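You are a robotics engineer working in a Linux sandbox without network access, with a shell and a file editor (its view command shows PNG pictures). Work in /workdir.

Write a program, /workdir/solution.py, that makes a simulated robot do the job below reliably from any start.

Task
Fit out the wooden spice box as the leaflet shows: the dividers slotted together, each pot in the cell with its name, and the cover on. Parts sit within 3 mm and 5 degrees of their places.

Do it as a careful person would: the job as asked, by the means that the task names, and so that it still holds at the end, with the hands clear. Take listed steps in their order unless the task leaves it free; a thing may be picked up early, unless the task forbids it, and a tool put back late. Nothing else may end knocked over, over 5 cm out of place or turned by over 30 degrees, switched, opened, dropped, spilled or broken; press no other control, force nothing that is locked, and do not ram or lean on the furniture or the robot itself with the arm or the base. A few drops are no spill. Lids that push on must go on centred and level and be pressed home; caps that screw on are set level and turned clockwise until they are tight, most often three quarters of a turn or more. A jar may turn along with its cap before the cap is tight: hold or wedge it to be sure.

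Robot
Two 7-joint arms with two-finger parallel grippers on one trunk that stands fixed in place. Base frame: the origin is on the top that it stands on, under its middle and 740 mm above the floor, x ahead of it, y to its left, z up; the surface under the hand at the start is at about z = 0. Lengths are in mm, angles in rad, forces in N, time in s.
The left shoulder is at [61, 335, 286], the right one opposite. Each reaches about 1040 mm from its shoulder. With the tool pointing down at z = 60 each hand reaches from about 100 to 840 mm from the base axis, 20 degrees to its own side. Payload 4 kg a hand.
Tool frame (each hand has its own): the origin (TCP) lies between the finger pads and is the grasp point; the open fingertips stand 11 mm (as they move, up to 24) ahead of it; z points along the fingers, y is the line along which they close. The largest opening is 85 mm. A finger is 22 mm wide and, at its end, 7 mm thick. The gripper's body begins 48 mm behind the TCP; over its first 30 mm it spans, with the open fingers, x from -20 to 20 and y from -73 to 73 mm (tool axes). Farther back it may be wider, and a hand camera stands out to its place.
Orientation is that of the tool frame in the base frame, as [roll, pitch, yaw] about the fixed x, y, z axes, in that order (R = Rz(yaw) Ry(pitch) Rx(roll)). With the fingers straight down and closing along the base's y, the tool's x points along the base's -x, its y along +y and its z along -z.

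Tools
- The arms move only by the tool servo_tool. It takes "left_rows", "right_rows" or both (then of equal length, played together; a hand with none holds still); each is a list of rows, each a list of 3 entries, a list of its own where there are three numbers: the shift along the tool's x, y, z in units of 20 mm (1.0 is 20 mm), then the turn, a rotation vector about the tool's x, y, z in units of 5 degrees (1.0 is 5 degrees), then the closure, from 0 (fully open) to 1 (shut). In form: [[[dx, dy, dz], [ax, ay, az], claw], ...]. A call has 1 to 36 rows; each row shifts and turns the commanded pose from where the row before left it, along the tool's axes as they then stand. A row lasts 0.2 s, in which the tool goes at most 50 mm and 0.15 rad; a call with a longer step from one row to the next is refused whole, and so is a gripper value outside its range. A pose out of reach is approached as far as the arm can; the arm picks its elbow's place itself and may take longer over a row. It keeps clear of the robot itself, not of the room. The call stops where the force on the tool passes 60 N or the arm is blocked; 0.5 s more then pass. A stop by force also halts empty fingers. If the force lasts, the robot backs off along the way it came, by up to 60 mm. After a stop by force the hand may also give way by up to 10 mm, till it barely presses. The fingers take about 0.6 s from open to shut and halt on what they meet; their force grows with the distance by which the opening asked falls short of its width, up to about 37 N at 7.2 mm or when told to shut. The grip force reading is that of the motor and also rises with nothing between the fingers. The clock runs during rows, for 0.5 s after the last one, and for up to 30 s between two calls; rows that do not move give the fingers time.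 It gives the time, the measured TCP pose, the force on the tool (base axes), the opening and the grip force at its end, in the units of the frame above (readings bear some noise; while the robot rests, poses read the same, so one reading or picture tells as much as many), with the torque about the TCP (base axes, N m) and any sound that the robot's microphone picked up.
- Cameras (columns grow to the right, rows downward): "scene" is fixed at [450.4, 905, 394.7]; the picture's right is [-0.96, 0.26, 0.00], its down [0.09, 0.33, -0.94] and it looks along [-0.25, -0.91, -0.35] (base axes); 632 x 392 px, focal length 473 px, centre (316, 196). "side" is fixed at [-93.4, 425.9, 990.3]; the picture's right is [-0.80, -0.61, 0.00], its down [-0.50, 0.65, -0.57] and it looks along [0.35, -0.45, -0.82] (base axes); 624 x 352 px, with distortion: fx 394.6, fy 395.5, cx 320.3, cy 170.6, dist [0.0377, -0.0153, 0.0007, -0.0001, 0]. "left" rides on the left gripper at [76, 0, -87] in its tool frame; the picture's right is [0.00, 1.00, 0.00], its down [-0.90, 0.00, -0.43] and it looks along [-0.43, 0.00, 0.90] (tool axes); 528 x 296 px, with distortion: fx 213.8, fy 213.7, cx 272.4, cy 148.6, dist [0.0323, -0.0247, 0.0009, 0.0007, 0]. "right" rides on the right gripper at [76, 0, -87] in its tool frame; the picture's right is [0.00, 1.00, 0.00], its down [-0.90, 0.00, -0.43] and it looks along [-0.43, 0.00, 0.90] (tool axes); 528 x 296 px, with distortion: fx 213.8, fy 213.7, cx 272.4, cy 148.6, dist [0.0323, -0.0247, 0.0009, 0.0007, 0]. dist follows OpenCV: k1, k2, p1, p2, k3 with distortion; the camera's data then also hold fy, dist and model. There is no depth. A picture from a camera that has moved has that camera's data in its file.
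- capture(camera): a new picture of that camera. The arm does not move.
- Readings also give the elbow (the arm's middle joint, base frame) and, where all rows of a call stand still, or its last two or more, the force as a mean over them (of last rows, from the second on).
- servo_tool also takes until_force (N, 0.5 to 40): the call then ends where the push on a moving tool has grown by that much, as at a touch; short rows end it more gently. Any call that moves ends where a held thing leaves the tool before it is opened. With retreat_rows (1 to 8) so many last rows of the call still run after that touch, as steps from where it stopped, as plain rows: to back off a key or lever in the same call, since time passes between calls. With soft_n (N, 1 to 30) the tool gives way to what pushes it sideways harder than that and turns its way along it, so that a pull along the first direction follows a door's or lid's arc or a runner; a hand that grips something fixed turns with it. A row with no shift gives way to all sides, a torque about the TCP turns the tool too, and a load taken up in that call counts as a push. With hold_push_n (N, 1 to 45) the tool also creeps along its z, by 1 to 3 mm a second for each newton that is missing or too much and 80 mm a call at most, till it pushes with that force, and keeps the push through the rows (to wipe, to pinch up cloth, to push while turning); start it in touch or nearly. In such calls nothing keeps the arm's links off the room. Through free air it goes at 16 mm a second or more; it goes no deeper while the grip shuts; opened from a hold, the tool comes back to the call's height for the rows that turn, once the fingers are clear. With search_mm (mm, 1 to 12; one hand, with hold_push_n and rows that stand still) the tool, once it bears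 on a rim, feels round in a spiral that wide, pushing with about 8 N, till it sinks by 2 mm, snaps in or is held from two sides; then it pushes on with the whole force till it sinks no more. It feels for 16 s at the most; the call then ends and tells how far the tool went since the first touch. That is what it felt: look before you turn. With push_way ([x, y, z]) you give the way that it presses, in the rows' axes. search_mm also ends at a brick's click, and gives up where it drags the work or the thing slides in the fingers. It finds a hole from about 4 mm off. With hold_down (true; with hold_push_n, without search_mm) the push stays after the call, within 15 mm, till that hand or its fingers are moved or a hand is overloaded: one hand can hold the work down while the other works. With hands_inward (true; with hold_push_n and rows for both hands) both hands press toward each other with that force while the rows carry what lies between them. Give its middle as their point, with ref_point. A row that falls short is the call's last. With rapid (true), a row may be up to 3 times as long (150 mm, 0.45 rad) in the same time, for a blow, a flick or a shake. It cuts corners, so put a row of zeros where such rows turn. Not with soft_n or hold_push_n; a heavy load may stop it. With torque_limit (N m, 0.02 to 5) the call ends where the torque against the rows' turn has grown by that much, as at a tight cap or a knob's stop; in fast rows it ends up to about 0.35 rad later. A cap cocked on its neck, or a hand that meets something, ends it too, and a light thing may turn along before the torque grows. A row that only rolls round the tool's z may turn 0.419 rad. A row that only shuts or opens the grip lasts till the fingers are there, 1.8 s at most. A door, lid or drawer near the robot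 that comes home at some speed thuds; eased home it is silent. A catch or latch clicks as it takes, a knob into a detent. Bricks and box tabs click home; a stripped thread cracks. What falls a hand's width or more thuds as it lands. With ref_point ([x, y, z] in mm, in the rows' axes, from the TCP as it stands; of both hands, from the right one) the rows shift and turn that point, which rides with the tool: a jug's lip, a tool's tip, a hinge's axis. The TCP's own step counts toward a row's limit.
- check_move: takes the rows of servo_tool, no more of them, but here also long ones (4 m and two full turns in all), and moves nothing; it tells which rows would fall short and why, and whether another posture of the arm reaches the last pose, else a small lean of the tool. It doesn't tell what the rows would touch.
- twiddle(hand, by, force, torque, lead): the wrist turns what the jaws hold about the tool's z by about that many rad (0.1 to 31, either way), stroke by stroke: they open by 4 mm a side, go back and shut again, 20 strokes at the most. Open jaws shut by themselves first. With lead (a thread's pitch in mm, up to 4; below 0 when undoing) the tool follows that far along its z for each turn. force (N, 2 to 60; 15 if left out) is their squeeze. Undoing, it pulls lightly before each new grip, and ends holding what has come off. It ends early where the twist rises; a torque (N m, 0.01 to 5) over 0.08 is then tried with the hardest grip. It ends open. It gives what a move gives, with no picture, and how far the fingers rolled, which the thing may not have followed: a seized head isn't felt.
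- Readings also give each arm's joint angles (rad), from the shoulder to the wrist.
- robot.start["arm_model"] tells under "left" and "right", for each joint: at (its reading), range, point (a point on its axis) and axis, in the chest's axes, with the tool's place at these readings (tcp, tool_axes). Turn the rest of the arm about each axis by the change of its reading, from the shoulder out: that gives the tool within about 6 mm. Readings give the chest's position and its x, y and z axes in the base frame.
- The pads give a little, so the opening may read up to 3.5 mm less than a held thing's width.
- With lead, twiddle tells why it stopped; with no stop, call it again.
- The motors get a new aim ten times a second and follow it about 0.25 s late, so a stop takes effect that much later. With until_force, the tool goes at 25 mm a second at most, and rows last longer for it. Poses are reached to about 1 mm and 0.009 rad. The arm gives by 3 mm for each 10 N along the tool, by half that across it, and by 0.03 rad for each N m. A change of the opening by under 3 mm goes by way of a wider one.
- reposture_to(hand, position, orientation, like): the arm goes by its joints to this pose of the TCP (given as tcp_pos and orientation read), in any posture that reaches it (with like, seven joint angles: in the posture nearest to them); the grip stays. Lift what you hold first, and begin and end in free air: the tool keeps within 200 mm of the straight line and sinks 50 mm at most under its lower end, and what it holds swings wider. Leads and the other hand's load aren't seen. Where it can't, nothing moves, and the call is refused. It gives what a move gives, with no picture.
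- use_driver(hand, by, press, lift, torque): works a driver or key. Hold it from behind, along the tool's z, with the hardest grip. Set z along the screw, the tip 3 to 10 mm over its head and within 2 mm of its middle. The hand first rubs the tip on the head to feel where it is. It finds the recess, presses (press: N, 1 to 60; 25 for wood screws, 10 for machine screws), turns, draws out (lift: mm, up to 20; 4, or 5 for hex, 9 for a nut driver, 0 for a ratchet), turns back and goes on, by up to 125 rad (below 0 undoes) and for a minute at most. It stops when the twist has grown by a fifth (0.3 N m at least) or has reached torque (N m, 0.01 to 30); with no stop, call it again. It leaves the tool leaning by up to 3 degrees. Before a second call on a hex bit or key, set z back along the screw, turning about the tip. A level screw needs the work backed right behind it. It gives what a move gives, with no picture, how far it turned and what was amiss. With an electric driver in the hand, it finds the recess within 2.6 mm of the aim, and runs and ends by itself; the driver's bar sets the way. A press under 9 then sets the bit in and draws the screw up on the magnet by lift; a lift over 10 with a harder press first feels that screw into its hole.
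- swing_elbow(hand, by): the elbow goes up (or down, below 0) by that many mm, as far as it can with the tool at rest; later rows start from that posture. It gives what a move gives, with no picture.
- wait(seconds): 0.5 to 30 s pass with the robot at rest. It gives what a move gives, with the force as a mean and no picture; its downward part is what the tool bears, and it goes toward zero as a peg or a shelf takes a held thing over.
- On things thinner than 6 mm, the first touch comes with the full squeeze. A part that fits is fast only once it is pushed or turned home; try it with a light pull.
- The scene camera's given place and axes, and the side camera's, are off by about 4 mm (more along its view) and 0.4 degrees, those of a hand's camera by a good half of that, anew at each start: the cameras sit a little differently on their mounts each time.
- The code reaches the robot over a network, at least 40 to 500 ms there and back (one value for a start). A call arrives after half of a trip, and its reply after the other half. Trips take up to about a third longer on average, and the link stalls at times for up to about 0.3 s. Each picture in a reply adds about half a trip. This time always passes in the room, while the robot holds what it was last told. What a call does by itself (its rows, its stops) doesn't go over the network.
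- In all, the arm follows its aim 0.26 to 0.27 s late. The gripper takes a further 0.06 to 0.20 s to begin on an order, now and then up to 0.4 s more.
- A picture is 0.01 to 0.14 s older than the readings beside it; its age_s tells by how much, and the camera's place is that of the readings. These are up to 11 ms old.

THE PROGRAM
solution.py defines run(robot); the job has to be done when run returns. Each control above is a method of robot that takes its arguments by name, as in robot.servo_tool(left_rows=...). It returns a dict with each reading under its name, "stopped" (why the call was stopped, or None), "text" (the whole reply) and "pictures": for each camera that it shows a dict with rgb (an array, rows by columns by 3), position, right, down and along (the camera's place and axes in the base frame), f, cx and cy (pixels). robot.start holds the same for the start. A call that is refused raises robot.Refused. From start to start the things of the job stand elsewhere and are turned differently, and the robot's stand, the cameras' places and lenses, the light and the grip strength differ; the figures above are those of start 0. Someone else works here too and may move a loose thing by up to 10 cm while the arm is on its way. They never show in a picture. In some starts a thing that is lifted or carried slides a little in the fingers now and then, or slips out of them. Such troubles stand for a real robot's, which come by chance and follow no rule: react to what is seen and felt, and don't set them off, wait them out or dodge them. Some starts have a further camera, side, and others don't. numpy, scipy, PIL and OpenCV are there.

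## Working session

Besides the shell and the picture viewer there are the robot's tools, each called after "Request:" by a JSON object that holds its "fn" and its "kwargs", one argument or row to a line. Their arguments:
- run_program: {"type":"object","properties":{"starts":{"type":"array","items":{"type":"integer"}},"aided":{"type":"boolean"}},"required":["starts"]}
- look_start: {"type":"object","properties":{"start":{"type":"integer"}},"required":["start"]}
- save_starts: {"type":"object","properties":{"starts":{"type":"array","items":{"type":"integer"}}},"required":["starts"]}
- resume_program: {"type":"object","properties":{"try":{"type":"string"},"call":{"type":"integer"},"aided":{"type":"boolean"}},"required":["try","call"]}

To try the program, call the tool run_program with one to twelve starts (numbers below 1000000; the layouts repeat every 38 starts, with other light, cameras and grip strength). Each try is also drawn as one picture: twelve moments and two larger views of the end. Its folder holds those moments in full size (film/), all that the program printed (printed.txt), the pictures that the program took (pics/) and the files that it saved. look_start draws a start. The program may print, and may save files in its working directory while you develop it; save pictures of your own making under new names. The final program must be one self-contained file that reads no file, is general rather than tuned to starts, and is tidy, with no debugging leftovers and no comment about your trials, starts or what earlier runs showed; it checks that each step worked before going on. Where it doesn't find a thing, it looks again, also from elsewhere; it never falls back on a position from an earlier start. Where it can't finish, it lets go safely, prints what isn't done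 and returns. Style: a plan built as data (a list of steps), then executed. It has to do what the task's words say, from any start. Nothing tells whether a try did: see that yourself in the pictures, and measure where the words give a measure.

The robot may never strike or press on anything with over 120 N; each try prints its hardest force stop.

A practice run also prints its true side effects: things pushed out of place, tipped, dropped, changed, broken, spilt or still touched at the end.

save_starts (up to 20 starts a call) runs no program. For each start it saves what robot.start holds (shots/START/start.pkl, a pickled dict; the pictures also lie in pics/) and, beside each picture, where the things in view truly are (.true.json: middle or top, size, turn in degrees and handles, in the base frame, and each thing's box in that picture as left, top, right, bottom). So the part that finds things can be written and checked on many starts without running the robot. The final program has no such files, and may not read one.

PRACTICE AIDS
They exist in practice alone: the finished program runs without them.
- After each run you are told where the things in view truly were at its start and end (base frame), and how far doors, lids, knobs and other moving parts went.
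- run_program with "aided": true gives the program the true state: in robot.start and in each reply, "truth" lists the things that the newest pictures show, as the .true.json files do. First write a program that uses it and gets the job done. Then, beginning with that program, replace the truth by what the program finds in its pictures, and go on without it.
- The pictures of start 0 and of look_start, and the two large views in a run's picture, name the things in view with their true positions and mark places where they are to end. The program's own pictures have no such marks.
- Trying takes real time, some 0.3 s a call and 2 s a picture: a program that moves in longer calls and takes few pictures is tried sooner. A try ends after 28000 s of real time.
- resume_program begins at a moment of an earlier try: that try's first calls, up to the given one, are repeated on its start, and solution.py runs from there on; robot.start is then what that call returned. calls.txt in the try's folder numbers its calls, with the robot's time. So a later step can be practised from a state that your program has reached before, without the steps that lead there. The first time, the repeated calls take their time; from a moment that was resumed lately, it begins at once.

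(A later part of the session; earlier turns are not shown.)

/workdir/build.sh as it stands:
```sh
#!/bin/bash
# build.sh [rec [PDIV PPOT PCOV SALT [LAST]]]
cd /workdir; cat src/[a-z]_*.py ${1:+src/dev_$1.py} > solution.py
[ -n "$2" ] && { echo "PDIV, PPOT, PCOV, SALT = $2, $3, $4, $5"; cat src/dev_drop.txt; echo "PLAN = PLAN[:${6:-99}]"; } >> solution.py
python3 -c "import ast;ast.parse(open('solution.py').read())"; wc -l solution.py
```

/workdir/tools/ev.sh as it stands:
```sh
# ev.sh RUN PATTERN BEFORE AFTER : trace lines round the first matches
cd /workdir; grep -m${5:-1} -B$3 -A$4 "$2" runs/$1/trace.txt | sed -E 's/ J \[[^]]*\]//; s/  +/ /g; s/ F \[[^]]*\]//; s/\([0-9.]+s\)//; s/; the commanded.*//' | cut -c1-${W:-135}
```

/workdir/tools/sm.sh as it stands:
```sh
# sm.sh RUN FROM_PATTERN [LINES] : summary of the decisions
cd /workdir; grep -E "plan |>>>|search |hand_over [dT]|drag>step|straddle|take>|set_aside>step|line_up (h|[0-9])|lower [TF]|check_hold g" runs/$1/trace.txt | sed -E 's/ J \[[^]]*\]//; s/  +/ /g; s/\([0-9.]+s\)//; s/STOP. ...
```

Request:
{"fn": "run_program", "kwargs": {
  "starts": [2,6,9,12,16,22,26,29,31,35],
  "aided": true
}}

```text
start 2: the program ran to its end; ended at 830 s after 444 calls; force stops 0; side effects: none; picture: runs/032_start2/film.png
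truly, at the start (base frame, mm): wooden spice box middle [335.0, -130.0, 19.0], turned -90.0 degrees; long divider middle [421.0, 348.0, 25.0], turned -89.0 degrees; short divider middle [373.0, 347.0, 25.0], turned -89.0 degrees; short divider middle [469.0, 349.0, 25.0], turned -89.0 degrees; turmeric pot middle [490.0, -409.0, 36.0], turned -96.0 degrees; chilli pot middle [373.0, -552.0, 24.0], turned 74.0 degrees; cardamom pot middle [478.0, -328.0, 36.0], turned -145.0 degrees; salt pot middle [281.0, -334.0, 24.0], turned -12.0 degrees; mustard pot middle [509.0, -549.0, 24.0], turned 2.0 degrees; cumin pot middle [372.0, -344.0, 36.0], turned 31.0 degrees; glazed cover middle [263.0, 116.0, 37.0], turned -162.0 degrees; spice box leaflet middle [638.0, -19.0, 133.0], turned -89.0 degrees; jar board middle [415.0, -400.0, 6.0], turned -90.0 degrees; divider board middle [423.0, 228.0, 11.0], turned -89.0 degrees
truly, at the end (base frame, mm): wooden spice box middle [416.0, -113.0, 19.0], turned -87.0 degrees; long divider middle [416.0, -112.0, 21.0], turned -87.0 degrees; short divider middle [418.0, -145.0, 21.0], turned 3.0 degrees; short divider middle [414.0, -81.0, 21.0], turned -177.0 degrees; turmeric pot middle [445.0, -45.0, 32.0], turned -87.0 degrees; chilli pot middle [449.0, -111.0, 32.0], turned -86.0 degrees; cardamom pot middle [450.0, -175.0, 32.0], turned -87.0 degrees; salt pot middle [381.0, -50.0, 32.0], turned -86.0 degrees; mustard pot middle [385.0, -114.0, 32.0], turned -86.0 degrees; cumin pot middle [386.0, -180.0, 32.0], turned -87.0 degrees; glazed cover middle [416.0, -112.0, 61.0], turned 93.0 degrees; jar board middle [415.0, -400.0, 6.0], turned -90.0 degrees
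the box has moved
Done: install the long divider
Done: install the left divider
Done: install the right divider
Done: install the turmeric
TEST DROP chilli
the chilli is not between the fingers
Done: install the chilli
Done: install the cardamom
TEST DROP salt
the salt is not between the fingers
Done: install the salt
Done: install the mustard
TEST DROP cumin
the cumin is not between the fingers
Done: install the cumin
Done: look over the turmeric
Done: look over the chilli
Done: look over the cardamom
Done: look over the salt
Done: look over the mustard
Done: look over the cumin
Done: install the cover
clock 830 calls 444 cpu 111

start 6: the program ran to its end; ended at 854 s after 439 calls; force stops 0; side effects: none; picture: runs/032_start6/film.png
truly, at the start (base frame, mm): wooden spice box middle [331.0, -131.0, 19.0], turned -86.0 degrees; long divider middle [415.0, 350.0, 25.0], turned -90.0 degrees; short divider middle [367.0, 350.0, 25.0], turned -90.0 degrees; short divider middle [463.0, 350.0, 25.0], turned -90.0 degrees; turmeric pot middle [303.0, -301.0, 24.0], turned 147.0 degrees; chilli pot middle [369.0, -545.0, 30.0], turned -57.0 degrees; cardamom pot middle [484.0, -219.0, 25.0], turned -5.0 degrees; salt pot middle [268.0, -436.0, 24.0], turned -118.0 degrees; mustard pot middle [480.0, -551.0, 29.0], turned -102.0 degrees; cumin pot middle [472.0, -117.0, 24.0], turned 126.0 degrees; glazed cover middle [244.0, 145.0, 36.0], turned -27.0 degrees; spice box leaflet middle [646.0, -73.0, 133.0], turned -89.0 degrees; jar board middle [415.0, -400.0, 6.0], turned -90.0 degrees; divider board middle [415.0, 230.0, 11.0], turned -90.0 degrees
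truly, at the end (base frame, mm): wooden spice box middle [330.0, -131.0, 19.0], turned -86.0 degrees; long divider middle [331.0, -131.0, 21.0], turned -86.0 degrees; short divider middle [328.0, -99.0, 21.0], turned 5.0 degrees; short divider middle [333.0, -163.0, 21.0], turned 4.0 degrees; turmeric pot middle [357.0, -64.0, 32.0], turned -85.0 degrees; chilli pot middle [362.0, -129.0, 32.0], turned -85.0 degrees; cardamom pot middle [368.0, -192.0, 32.0], turned -87.0 degrees; salt pot middle [294.0, -71.0, 32.0], turned -86.0 degrees; mustard pot middle [299.0, -133.0, 32.0], turned -86.0 degrees; cumin pot middle [303.0, -196.0, 32.0], turned -86.0 degrees; glazed cover middle [331.0, -131.0, 61.0], turned -86.0 degrees; jar board middle [415.0, -400.0, 6.0], turned -90.0 degrees
TEST DROP long divider
the long divider is not between the fingers
Done: install the long divider
Done: install the left divider
Done: install the right divider
Done: install the turmeric
TEST DROP chilli
the chilli is not between the fingers
Done: install the chilli
TEST DROP cardamom
the cardamom is not between the fingers
Done: install the cardamom
Done: install the salt
Done: install the mustard
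Done: install the cumin
Done: look over the turmeric
Done: look over the chilli
Done: look over the cardamom
Done: look over the salt
Done: look over the mustard
Done: look over the cumin
Done: install the cover
clock 854 calls 439 cpu 94

start 9: the program ran to its end; ended at 775 s after 390 calls; force stops 0; side effects: none; picture: runs/032_start9/film.png
truly, at the start (base frame, mm): wooden spice box middle [296.0, -119.0, 19.0], turned -180.0 degrees; long divider middle [370.0, 360.0, 25.0], turned -94.0 degrees; short divider middle [323.0, 364.0, 25.0], turned -94.0 degrees; short divider middle [418.0, 357.0, 25.0], turned -94.0 degrees; turmeric pot middle [325.0, -241.0, 36.0], turned -1.0 degrees; chilli pot middle [501.0, -409.0, 24.0], turned -89.0 degrees; cardamom pot middle [512.0, -332.0, 24.0], turned -41.0 degrees; salt pot middle [412.0, -286.0, 36.0], turned 174.0 degrees; mustard pot middle [329.0, -517.0, 24.0], turned 62.0 degrees; cumin pot middle [212.0, -370.0, 24.0], turned 156.0 degrees; glazed cover middle [298.0, 149.0, 42.0], turned -89.0 degrees; spice box leaflet middle [583.0, -46.0, 133.0], turned -92.0 degrees; jar board middle [365.0, -350.0, 6.0], turned -90.0 degrees; divider board middle [361.0, 241.0, 11.0], turned -94.0 degrees
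truly, at the end (base frame, mm): wooden spice box middle [369.0, -113.0, 19.0], turned 179.0 degrees; long divider middle [369.0, -113.0, 21.0], turned 179.0 degrees; short divider middle [336.0, -113.0, 21.0], turned 89.0 degrees; short divider middle [401.0, -113.0, 21.0], turned 89.0 degrees; turmeric pot middle [432.0, -147.0, 32.0], turned 179.0 degrees; chilli pot middle [368.0, -144.0, 32.0], turned 179.0 degrees; cardamom pot middle [303.0, -144.0, 32.0], turned 178.0 degrees; salt pot middle [434.0, -82.0, 32.0], turned 178.0 degrees; mustard pot middle [369.0, -80.0, 32.0], turned 179.0 degrees; cumin pot middle [305.0, -79.0, 32.0], turned 180.0 degrees; glazed cover middle [369.0, -112.0, 61.0], turned -1.0 degrees
the box has moved
TEST DROP long divider
the long divider is not between the fingers
Done: install the long divider
Done: install the left divider
Done: install the right divider
TEST DROP turmeric
the turmeric is not between the fingers
Done: install the turmeric
Done: install the chilli
Done: install the cardamom
Done: install the salt
TEST DROP mustard
the mustard is not between the fingers
Done: install the mustard
Done: install the cumin
Done: look over the turmeric
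Done: look over the chilli
Done: look over the cardamom
Done: look over the salt
Done: look over the mustard
Done: look over the cumin
Done: install the cover
clock 774 calls 390 cpu 77

start 12: the program ran to its end; ended at 676 s after 409 calls; force stops 0; side effects: none; picture: runs/032_start12/film.png
truly, at the start (base frame, mm): wooden spice box middle [328.0, -131.0, 19.0], turned 75.0 degrees; long divider middle [415.0, 350.0, 25.0], turned -90.0 degrees; short divider middle [367.0, 350.0, 25.0], turned -90.0 degrees; short divider middle [463.0, 350.0, 25.0], turned -90.0 degrees; turmeric pot middle [294.0, -341.0, 24.0], turned -110.0 degrees; chilli pot middle [501.0, -560.0, 24.0], turned 112.0 degrees; cardamom pot middle [476.0, -97.0, 24.0], turned -29.0 degrees; salt pot middle [521.0, -356.0, 30.0], turned 118.0 degrees; mustard pot middle [556.0, -469.0, 25.0], turned -93.0 degrees; cumin pot middle [365.0, -578.0, 24.0], turned -58.0 degrees; glazed cover middle [315.0, 124.0, 40.0], turned -173.0 degrees; jar board middle [415.0, -400.0, 6.0], turned -90.0 degrees; spice box leaflet middle [636.0, -41.0, 133.0], turned -89.0 degrees; divider board middle [415.0, 230.0, 11.0], turned -90.0 degrees
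truly, at the end (base frame, mm): wooden spice box middle [327.0, -130.0, 19.0], turned 75.0 degrees; long divider middle [327.0, -131.0, 21.0], turned 75.0 degrees; short divider middle [335.0, -99.0, 21.0], turned -14.0 degrees; short divider middle [319.0, -162.0, 21.0], turned 165.0 degrees; turmeric pot middle [280.0, -183.0, 32.0], turned 75.0 degrees; chilli pot middle [297.0, -121.0, 32.0], turned 76.0 degrees; cardamom pot middle [311.0, -59.0, 32.0], turned 75.0 degrees; salt pot middle [342.0, -200.0, 32.0], turned 75.0 degrees; mustard pot middle [358.0, -138.0, 32.0], turned 76.0 degrees; cumin pot middle [374.0, -76.0, 32.0], turned 76.0 degrees; glazed cover middle [328.0, -130.0, 61.0], turned 75.0 degrees; jar board middle [415.0, -400.0, 6.0], turned -90.0 degrees
TEST DROP long divider
the long divider is not between the fingers
Done: install the long divider
Done: install the left divider
Done: install the right divider
TEST DROP turmeric
the turmeric is not between the fingers
Done: install the turmeric
Done: install the chilli
Done: install the cardamom
Done: install the salt
TEST DROP mustard
the mustard is not between the fingers
Done: install the mustard
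Done: install the cumin
Done: look over the turmeric
Done: look over the chilli
Done: look over the cardamom
Done: look over the salt
Done: look over the mustard
Done: look over the cumin
Done: install the cover
clock 676 calls 409 cpu 92

start 16: the program ran to its end; ended at 825 s after 455 calls; force stops 0; side effects: none; picture: runs/032_start16/film.png
truly, at the start (base frame, mm): wooden spice box middle [335.0, -130.0, 19.0], turned -90.0 degrees; long divider middle [417.0, 344.0, 25.0], turned -91.0 degrees; short divider middle [369.0, 344.0, 25.0], turned -91.0 degrees; short divider middle [465.0, 343.0, 25.0], turned -91.0 degrees; turmeric pot middle [392.0, -440.0, 36.0], turned 118.0 degrees; chilli pot middle [307.0, -520.0, 30.0], turned -10.0 degrees; cardamom pot middle [251.0, -300.0, 24.0], turned 99.0 degrees; salt pot middle [433.0, -569.0, 24.0], turned -70.0 degrees; mustard pot middle [479.0, -237.0, 24.0], turned -130.0 degrees; cumin pot middle [332.0, -311.0, 36.0], turned -13.0 degrees; glazed cover middle [245.0, 140.0, 36.0], turned -128.0 degrees; spice box leaflet middle [637.0, -7.0, 133.0], turned -92.0 degrees; jar board middle [415.0, -400.0, 6.0], turned -90.0 degrees; divider board middle [415.0, 224.0, 11.0], turned -91.0 degrees
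truly, at the end (base frame, mm): wooden spice box middle [335.0, -130.0, 19.0], turned -90.0 degrees; long divider middle [335.0, -130.0, 21.0], turned 90.0 degrees; short divider middle [335.0, -162.0, 21.0], turned 0.0 degrees; short divider middle [336.0, -99.0, 21.0], turned 0.0 degrees; turmeric pot middle [367.0, -64.0, 32.0], turned -91.0 degrees; chilli pot middle [367.0, -129.0, 32.0], turned -92.0 degrees; cardamom pot middle [367.0, -195.0, 32.0], turned -91.0 degrees; salt pot middle [303.0, -65.0, 32.0], turned -91.0 degrees; mustard pot middle [303.0, -130.0, 32.0], turned -90.0 degrees; cumin pot middle [303.0, -194.0, 32.0], turned -91.0 degrees; glazed cover middle [335.0, -130.0, 61.0], turned 90.0 degrees; jar board middle [415.0, -400.0, 6.0], turned -90.0 degrees
Done: install the long divider
the left divider is not between the fingers
Done: install the left divider
Done: install the right divider
Done: install the turmeric
TEST DROP chilli
the chilli is not between the fingers
Done: install the chilli
Done: install the cardamom
TEST DROP salt
the salt is not between the fingers
the salt is not in sight
Done: install the salt
Done: install the mustard
Done: install the cumin
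Done: look over the turmeric
Done: look over the chilli
Done: look over the cardamom
Done: look over the salt
Done: look over the mustard
Done: look over the cumin
TEST DROP cover
the cover is not between the fingers
Done: install the cover
clock 825 calls 455 cpu 150

start 22: the program ran to its end; ended at 786 s after 446 calls; force stops 0; side effects: none; picture: runs/032_start22/film.png
truly, at the start (base frame, mm): wooden spice box middle [335.0, -130.0, 19.0], turned -90.0 degrees; long divider middle [423.0, 339.0, 25.0], turned -92.0 degrees; short divider middle [375.0, 341.0, 25.0], turned -92.0 degrees; short divider middle [471.0, 338.0, 25.0], turned -92.0 degrees; turmeric pot middle [457.0, -177.0, 24.0], turned -169.0 degrees; chilli pot middle [415.0, -516.0, 36.0], turned 100.0 degrees; cardamom pot middle [356.0, -408.0, 36.0], turned 59.0 degrees; salt pot middle [539.0, -359.0, 24.0], turned -24.0 degrees; mustard pot middle [543.0, -504.0, 24.0], turned -5.0 degrees; cumin pot middle [301.0, -482.0, 24.0], turned 95.0 degrees; glazed cover middle [294.0, 111.0, 38.0], turned 77.0 degrees; spice box leaflet middle [642.0, -75.0, 133.0], turned -93.0 degrees; divider board middle [419.0, 219.0, 11.0], turned -92.0 degrees
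truly, at the end (base frame, mm): wooden spice box middle [336.0, -130.0, 19.0], turned -90.0 degrees; long divider middle [336.0, -130.0, 21.0], turned 90.0 degrees; short divider middle [335.0, -162.0, 21.0], turned 0.0 degrees; short divider middle [336.0, -98.0, 21.0], turned 0.0 degrees; turmeric pot middle [368.0, -65.0, 32.0], turned -91.0 degrees; chilli pot middle [367.0, -130.0, 32.0], turned -91.0 degrees; cardamom pot middle [367.0, -194.0, 32.0], turned -90.0 degrees; salt pot middle [304.0, -66.0, 32.0], turned -90.0 degrees; mustard pot middle [304.0, -130.0, 32.0], turned -90.0 degrees; cumin pot middle [304.0, -193.0, 32.0], turned -90.0 degrees; glazed cover middle [336.0, -130.0, 61.0], turned -90.0 degrees; jar board middle [415.0, -400.0, 6.0], turned -90.0 degrees
Done: install the long divider
TEST DROP left divider
the left divider is not between the fingers
Done: install the left divider
Done: install the right divider
the turmeric has moved
TEST DROP turmeric
the turmeric is not between the fingers
Done: install the turmeric
TEST DROP chilli
the chilli is not between the fingers
Done: install the chilli
TEST DROP cardamom
the cardamom is not between the fingers
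Done: install the cardamom
Done: install the salt
TEST DROP mustard
the mustard is not between the fingers
Done: install the mustard
Done: install the cumin
Done: look over the turmeric
Done: look over the chilli
Done: look over the cardamom
Done: look over the salt
Done: look over the mustard
Done: look over the cumin
Done: install the cover
clock 786 calls 446 cpu 98

start 26: the program ran to its end; ended at 1052 s after 491 calls; force stops 0; side effects: none; picture: runs/032_start26/film.png
truly, at the start (base frame, mm): wooden spice box middle [362.0, -139.0, 19.0], turned -178.0 degrees; long divider middle [422.0, 348.0, 25.0], turned -93.0 degrees; short divider middle [374.0, 351.0, 25.0], turned -93.0 degrees; short divider middle [470.0, 345.0, 25.0], turned -93.0 degrees; turmeric pot middle [440.0, -388.0, 36.0], turned 100.0 degrees; chilli pot middle [527.0, -517.0, 24.0], turned -56.0 degrees; cardamom pot middle [549.0, -350.0, 24.0], turned -86.0 degrees; salt pot middle [354.0, -320.0, 36.0], turned -141.0 degrees; mustard pot middle [248.0, -303.0, 24.0], turned 56.0 degrees; cumin pot middle [276.0, -479.0, 24.0], turned 134.0 degrees; glazed cover middle [234.0, 155.0, 36.0], turned -18.0 degrees; jar board middle [415.0, -400.0, 6.0], turned -90.0 degrees; spice box leaflet middle [625.0, -11.0, 133.0], turned -91.0 degrees; divider board middle [416.0, 228.0, 11.0], turned -93.0 degrees
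truly, at the end (base frame, mm): wooden spice box middle [362.0, -139.0, 19.0], turned -178.0 degrees; long divider middle [362.0, -139.0, 21.0], turned -178.0 degrees; short divider middle [331.0, -140.0, 21.0], turned 92.0 degrees; short divider middle [395.0, -138.0, 21.0], turned 92.0 degrees; turmeric pot middle [429.0, -168.0, 32.0], turned -178.0 degrees; chilli pot middle [364.0, -170.0, 32.0], turned -179.0 degrees; cardamom pot middle [299.0, -173.0, 32.0], turned -177.0 degrees; salt pot middle [426.0, -105.0, 32.0], turned -179.0 degrees; mustard pot middle [362.0, -107.0, 32.0], turned -178.0 degrees; cumin pot middle [298.0, -108.0, 32.0], turned -178.0 degrees; glazed cover middle [363.0, -138.0, 61.0], turned 2.0 degrees; jar board middle [415.0, -400.0, 6.0], turned -90.0 degrees
Done: install the long divider
Done: install the left divider
Done: install the right divider
Done: install the turmeric
TEST DROP chilli
the chilli is not between the fingers
Done: install the chilli
TEST DROP cardamom
the cardamom is not between the fingers
the cardamom is not between the fingers
Done: install the cardamom
TEST DROP salt
the salt is not between the fingers
the salt is not between the fingers
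Done: install the salt
TEST DROP mustard
the mustard is not between the fingers
Done: install the mustard
TEST DROP cumin
the cumin is not between the fingers
the cumin is not between the fingers
Done: install the cumin
Done: look over the turmeric
Done: look over the chilli
Done: look over the cardamom
Done: look over the salt
Done: look over the mustard
Done: look over the cumin
Done: install the cover
clock 1052 calls 491 cpu 130

start 29: the program ran to its end; ended at 630 s after 377 calls; force stops 0; side effects: none; picture: runs/032_start29/film.png
truly, at the start (base frame, mm): wooden spice box middle [335.0, -130.0, 19.0], turned -90.0 degrees; long divider middle [410.0, 339.0, 25.0], turned -89.0 degrees; short divider middle [362.0, 338.0, 25.0], turned -89.0 degrees; short divider middle [458.0, 340.0, 25.0], turned -89.0 degrees; turmeric pot middle [351.0, -492.0, 36.0], turned 74.0 degrees; chilli pot middle [467.0, -235.0, 24.0], turned -133.0 degrees; cardamom pot middle [459.0, -104.0, 24.0], turned 105.0 degrees; salt pot middle [341.0, -574.0, 24.0], turned 66.0 degrees; mustard pot middle [260.0, -415.0, 24.0], turned 2.0 degrees; cumin pot middle [261.0, -297.0, 24.0], turned 55.0 degrees; glazed cover middle [330.0, 147.0, 41.0], turned -178.0 degrees; jar board middle [415.0, -400.0, 6.0], turned -90.0 degrees; spice box leaflet middle [636.0, -87.0, 133.0], turned -86.0 degrees; divider board middle [413.0, 219.0, 11.0], turned -89.0 degrees
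truly, at the end (base frame, mm): wooden spice box middle [335.0, -130.0, 19.0], turned -90.0 degrees; long divider middle [335.0, -130.0, 21.0], turned -90.0 degrees; short divider middle [335.0, -162.0, 21.0], turned 0.0 degrees; short divider middle [335.0, -98.0, 21.0], turned -180.0 degrees; turmeric pot middle [368.0, -66.0, 32.0], turned -90.0 degrees; chilli pot middle [367.0, -131.0, 32.0], turned -91.0 degrees; cardamom pot middle [366.0, -194.0, 32.0], turned -90.0 degrees; salt pot middle [304.0, -65.0, 32.0], turned -91.0 degrees; mustard pot middle [302.0, -130.0, 32.0], turned -91.0 degrees; cumin pot middle [303.0, -195.0, 32.0], turned -90.0 degrees; glazed cover middle [336.0, -129.0, 61.0], turned 90.0 degrees; jar board middle [415.0, -400.0, 6.0], turned -90.0 degrees
Done: install the long divider
Done: install the left divider
Done: install the right divider
Done: install the turmeric
Done: install the chilli
Done: install the cardamom
Done: install the salt
Done: install the mustard
TEST DROP cumin
the cumin is not between the fingers
Done: install the cumin
Done: look over the turmeric
Done: look over the chilli
Done: look over the cardamom
Done: look over the salt
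Done: look over the mustard
Done: look over the cumin
TEST DROP cover
the cover is not between the fingers
Done: install the cover
clock 630 calls 377 cpu 82

start 31: the program ran to its end; ended at 841 s after 410 calls; force stops 0; side effects: none; picture: runs/032_start31/film.png
truly, at the start (base frame, mm): wooden spice box middle [339.0, -141.0, 19.0], turned -90.0 degrees; long divider middle [432.0, 342.0, 25.0], turned -91.0 degrees; short divider middle [384.0, 343.0, 25.0], turned -91.0 degrees; short divider middle [480.0, 342.0, 25.0], turned -91.0 degrees; turmeric pot middle [527.0, -363.0, 29.0], turned -101.0 degrees; chilli pot middle [420.0, -371.0, 36.0], turned 66.0 degrees; cardamom pot middle [488.0, -148.0, 24.0], turned -142.0 degrees; salt pot middle [297.0, -372.0, 24.0], turned -131.0 degrees; mustard pot middle [498.0, -468.0, 36.0], turned -99.0 degrees; cumin pot middle [476.0, -579.0, 24.0], turned 16.0 degrees; glazed cover middle [256.0, 192.0, 36.0], turned 177.0 degrees; jar board middle [415.0, -400.0, 6.0], turned -90.0 degrees; spice box leaflet middle [650.0, -72.0, 133.0], turned -90.0 degrees; divider board middle [430.0, 222.0, 11.0], turned -91.0 degrees
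truly, at the end (base frame, mm): wooden spice box middle [339.0, -141.0, 19.0], turned -90.0 degrees; long divider middle [338.0, -141.0, 21.0], turned 90.0 degrees; short divider middle [338.0, -108.0, 21.0], turned -180.0 degrees; short divider middle [338.0, -173.0, 21.0], turned 0.0 degrees; turmeric pot middle [370.0, -75.0, 32.0], turned -89.0 degrees; chilli pot middle [371.0, -140.0, 32.0], turned -90.0 degrees; cardamom pot middle [372.0, -205.0, 32.0], turned -91.0 degrees; salt pot middle [307.0, -77.0, 32.0], turned -89.0 degrees; mustard pot middle [306.0, -140.0, 32.0], turned -90.0 degrees; cumin pot middle [307.0, -205.0, 32.0], turned -89.0 degrees; glazed cover middle [339.0, -140.0, 61.0], turned 90.0 degrees; jar board middle [415.0, -400.0, 6.0], turned -90.0 degrees
Done: install the long divider
TEST DROP left divider
the left divider is not between the fingers
Done: install the left divider
Done: install the right divider
Done: install the turmeric
Done: install the chilli
Done: install the cardamom
TEST DROP salt
the salt is not between the fingers
Done: install the salt
TEST DROP mustard
the mustard is not between the fingers
Done: install the mustard
Done: install the cumin
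Done: look over the turmeric
Done: look over the chilli
Done: look over the cardamom
Done: look over the salt
Done: look over the mustard
Done: look over the cumin
Done: install the cover
clock 841 calls 410 cpu 82

start 35: the program ran to its end; ended at 964 s after 556 calls; force stops 0; side effects: none; picture: runs/032_start35/film.png
truly, at the start (base frame, mm): wooden spice box middle [241.0, -87.0, 19.0], turned 66.0 degrees; long divider middle [372.0, 402.0, 25.0], turned -92.0 degrees; short divider middle [324.0, 404.0, 25.0], turned -92.0 degrees; short divider middle [420.0, 400.0, 25.0], turned -92.0 degrees; turmeric pot middle [407.0, -350.0, 36.0], turned -77.0 degrees; chilli pot middle [449.0, -200.0, 24.0], turned -89.0 degrees; cardamom pot middle [408.0, -435.0, 36.0], turned -147.0 degrees; salt pot middle [510.0, -322.0, 24.0], turned 2.0 degrees; mustard pot middle [249.0, -299.0, 24.0], turned -117.0 degrees; cumin pot middle [404.0, -31.0, 24.0], turned -78.0 degrees; glazed cover middle [232.0, 183.0, 37.0], turned 73.0 degrees; spice box leaflet middle [594.0, -24.0, 133.0], turned -91.0 degrees; divider board middle [367.0, 282.0, 11.0], turned -92.0 degrees; jar board middle [365.0, -350.0, 6.0], turned -90.0 degrees
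truly, at the end (base frame, mm): wooden spice box middle [241.0, -87.0, 19.0], turned 66.0 degrees; long divider middle [241.0, -87.0, 21.0], turned 66.0 degrees; short divider middle [254.0, -57.0, 21.0], turned 156.0 degrees; short divider middle [228.0, -117.0, 21.0], turned 156.0 degrees; turmeric pot middle [185.0, -134.0, 32.0], turned 66.0 degrees; chilli pot middle [211.0, -74.0, 32.0], turned 66.0 degrees; cardamom pot middle [236.0, -15.0, 32.0], turned 66.0 degrees; salt pot middle [243.0, -159.0, 32.0], turned 67.0 degrees; mustard pot middle [272.0, -99.0, 32.0], turned 67.0 degrees; cumin pot middle [296.0, -42.0, 32.0], turned 66.0 degrees; glazed cover middle [240.0, -87.0, 61.0], turned -114.0 degrees
TEST DROP long divider
the long divider is not between the fingers
Done: install the long divider
Done: install the left divider
Done: install the right divider
TEST DROP turmeric
the turmeric is not between the fingers
Done: install the turmeric
TEST DROP chilli
the chilli is not between the fingers
Done: install the chilli
Done: install the cardamom
the salt is not between the fingers
TEST DROP salt
the salt is not between the fingers
Done: install the salt
Done: install the mustard
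TEST DROP cumin
the cumin is not between the fingers
Done: install the cumin
Done: look over the turmeric
Done: look over the chilli
Done: look over the cardamom
Done: look over the salt
Done: look over the mustard
Done: look over the cumin
Done: install the cover
clock 964 calls 556 cpu 138
```

```bash
cd /workdir; W=150 bash tools/sm.sh 032_start26 "TEST DROP cardamom" 62 | grep -v "check_hold\|line_up\|lower"
```

```text
>>> TEST DROP cardamom
>>> the cardamom is not between the fingers
 search cardamom at [ 468.8 -294.3] True [ 553.7 -335.1 24.5 -98.8 90. ] 
 plan cardamom right open 58 least 0 tool [ 577.1 -338.6 52.6] lean 0 
#221 465s pick_up>take>set_opening r[1] [ 576.9 -337.4 53.2] gap 48.0 
#226 477s install>set_aside>step r[12] [ 510.1 -588.1 66.1] gap 48.0 
#227 480s install>set_aside>step r[20] [ 510.9 -587.9 53.2] gap 48.0 STOP
 plan cardamom right open 58 least 0 tool [ 517.5 -574.1 37.8] lean 30 
 plan cardamom right open 58 least 0 tool [ 520.8 -575.9 36.9] lean 30 
#238 507s pick_up>take>set_opening r[1] [ 521.7 -576. 37.3] gap 50.1 
#244 527s install>set_aside>step r[12] [ 604.1 -647.1 56.6] gap 49.6 
#245 531s install>set_aside>step r[20] [ 603.5 -646.6 40.1] gap 49.6 STOP
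 search cardamom at [ 604.7 -658.8] True [ 604.7 -660.9 -0. -179.5 0. ] 
 plan cardamom right open 58 least 0 tool [ 604.7 -660.9 54.1] lean 0 
#262 567s pick_up>take>set_opening r[1] [ 604.6 -661. 53.9] gap 49.6 
>>> the cardamom is not between the fingers
 search cardamom at [ 514. -512.3] True [ 530.5 -575.5 -0. 179.1 0. ] 
 plan cardamom right open 58 least 0 tool [ 530.5 -575.5 54.1] lean 0 
#279 604s pick_up>take>set_opening r[1] [ 529.7 -574.6 54.2] gap 49.1 
>>> Done: install the cardamom
 plan salt right open 58 least 0 tool [ 353.4 -321.1 66.1] lean 0 
#301 644s pick_up>take>set_opening r[1] [ 354.1 -321.4 67.5] gap 49.1 
>>> TEST DROP salt
>>> the salt is not between the fingers
 search salt at [ 397.3 -185.3] True [ 376.3 -264. 7.8 -147. 19.4] 
 plan salt right open 58 least 0 tool [ 376.5 -246.1 58.9] lean 19 
#322 687s pick_up>take>set_opening r[1] [ 378.4 -245.1 58.5] gap 49.5 
>>> the salt is not between the fingers
 search salt at [ 377.2 -255.8] True [ 375. -258. 6.5 -148.2 16.7] 
 plan salt right open 58 least 0 tool [ 375.4 -242.5 58.4] lean 17 
#338 724s pick_up>take>set_opening r[1] [ 376.5 -240.8 58.9] gap 49.6 
>>> Done: install the salt
 plan mustard left open 58 least 0 tool [ 247.5 -303.8 54.1] lean 0 
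#363 772s pick_up>take>set_opening l[1] [ 248.1 -301.3 54. ] gap 49.1 
>>> TEST DROP mustard
>>> the mustard is not between the fingers
 search mustard at [ 341.6 -142.9] True [ 337.6 -181.1 56.4 141.6 0.6] 
 plan mustard right open 58 least 0 tool [ 337.6 -180.6 110.5] lean 1 
#382 819s pick_up>take>set_opening r[1] [ 336.6 -181.8 110.9] gap 49.2 
>>> Done: install the mustard
```

```bash
cd /workdir; grep -B3 "not between" runs/032_start26/trace.txt | grep -v TEST | grep "^#" | sed -E 's/ J \[[^]]*\]//; s/  +/ /g; s/; the commanded.*//' | cut -c1-170; sed -n '/^#245 /,/^#262 /p' runs/032_start26/trace.txt | sed -E 's/ J \[[^]]*\]//; s/  +/ /g; s/; the commanded.*//' | cut -c1-140 | head -16
```

```text
#169 356s go>travel>go r[17] [ 401.9 -251.8 148.9] F [ 0.9 0.3 -0.2] gap 63.6 
#170 359s go>travel>go r[5] [ 402.1 -252. 148.7] F [ 0.2 0.4 -0.3] gap 0.1 
#205 428s go>travel>go r[7] [ 468.5 -294.2 143.3] F [ 0.3 -0.3 0.3] gap 63.6 
#206 431s go>travel>go r[5] [ 468.9 -294.5 143.3] F [-0.2 -0.5 0.8] gap 0.3 
#262 567s pick_up>take>set_opening r[1] [ 604.6 -661. 53.9] F [-0.4 -0.5 1. ] gap 49.6 
#263 570s install>pick_up>step r[5] [ 605.1 -660.6 83.9] F [ 1.3 -0.5 -1.3] gap 49.6 
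#264 572s go>travel>go r[20] [ 513.4 -512.6 141.4] F [ 1.1 2.4 -1.1] gap 0.2 STOP stopped in row 9 (right hand): the held thing left the tool
#303 649s go>travel>go r[6] [ 397.8 -185.2 146. ] F [0.3 0. 0. ] gap 63.8 
#304 651s go>travel>go r[5] [ 397.7 -185.6 146.2] F [-0.3 -0.9 0.4] gap 0.1 
#322 687s pick_up>take>set_opening r[1] [ 378.4 -245.1 58.5] F [-0.3 -0.7 -0.5] gap 49.5 
#323 690s install>pick_up>step r[5] [ 377.7 -246.4 88.8] F [0.1 0.4 0.8] gap 0.2 STOP stopped in row 5 (right hand): the held thing left the tool
#365 779s go>travel>go l[18] [ 340.2 -143.1 152.1] F [0.5 0.2 0.1] gap 63.5 
#366 782s go>travel>go l[5] [ 339.9 -143.4 152.3] F [ 1.1 -0.4 0.5] gap 0.0 
#408 866s go>travel>go r[9] [ 290.9 -232.6 146.8] F [-0.5 0.1 -0.3] gap 63.6 
#409 868s go>travel>go r[5] [ 291.3 -232.8 146.9] F [-0.4 -0.6 0. ] gap 0.1 
#425 906s pick_up>take>set_opening l[1] [ 284.7 -320.6 53.1] F [ 0.3 0.5 -0.1] gap 49.0 
#426 908s install>pick_up>step l[5] [ 284.4 -320.6 84. ] F [ 1.1 1. -0.8] gap 49.0 
#427 910s go>travel>go l[10] [ 284.2 -320.3 83.8] F [-0.3 0. 0.2] gap 0.1 STOP stopped in row 2 (left hand): the held thing left the tool
#245 531s install>set_aside>step r[20] [ 603.5 -646.6 40.1] F [0. 0.5 0.8] gap 49.6 STOP stopped in row 15 (right hand): the force on the to
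#246 532s let_go>release>set_opening r[1] [ 603.5 -646.6 40.1] F [0.4 0.6 0.4] gap 57.9 
#247 534s install>set_aside>let_go r[5] [ 601.4 -622.8 88.8] F [0.2 0.6 0.3] gap 57.9 
#248 536s carry_out>recover>step r[1] [ 601.4 -622.9 88.6] F [ 0.2 -0.3 -0.5] gap 57.9 
#249 538s carry_out>recover>step r[7] [ 602.6 -623.3 124.6] F [-0.8 -0.2 1.2] gap 57.9 
#250 541s go>travel>go r[10] [ 596.2 -702.7 152.7] F [-0.4 0.4 -0.2] gap 57.9 
#251 541s PIC right seek>search>look_at
#252 544s go>travel>go r[7] [ 626.9 -698.3 153.5] F [-0.6 -0.1 0.1] gap 57.9 
#253 544s PIC right seek>search>look_at
#254 550s go>travel>go r[19] [ 627.5 -619.4 151.9] F [0.2 0.8 0.3] gap 57.9 
#255 550s PIC right seek>search>look_at
 search cardamom at [ 604.7 -658.8] True [ 604.7 -660.9 -0. -179.5 0. ] (5.7s)
 plan cardamom right open 58 least 0 tool [ 604.7 -660.9 54.1] lean 0 (0.1s)
#256 558s go>travel>go r[4] [ 603.9 -660.6 155.2] F [ 0. 0.1 -0.8] gap 57.9 
#257 558s PIC right try_step>install>hover
 refine cardamom 0.89 [ 604.4 -661. -0. -180. 0. ] (0.4s)
```

```bash
cd /workdir; ./build.sh rec; grep -c "TEST DROP" solution.py
```

```text
2298 solution.py
0
```

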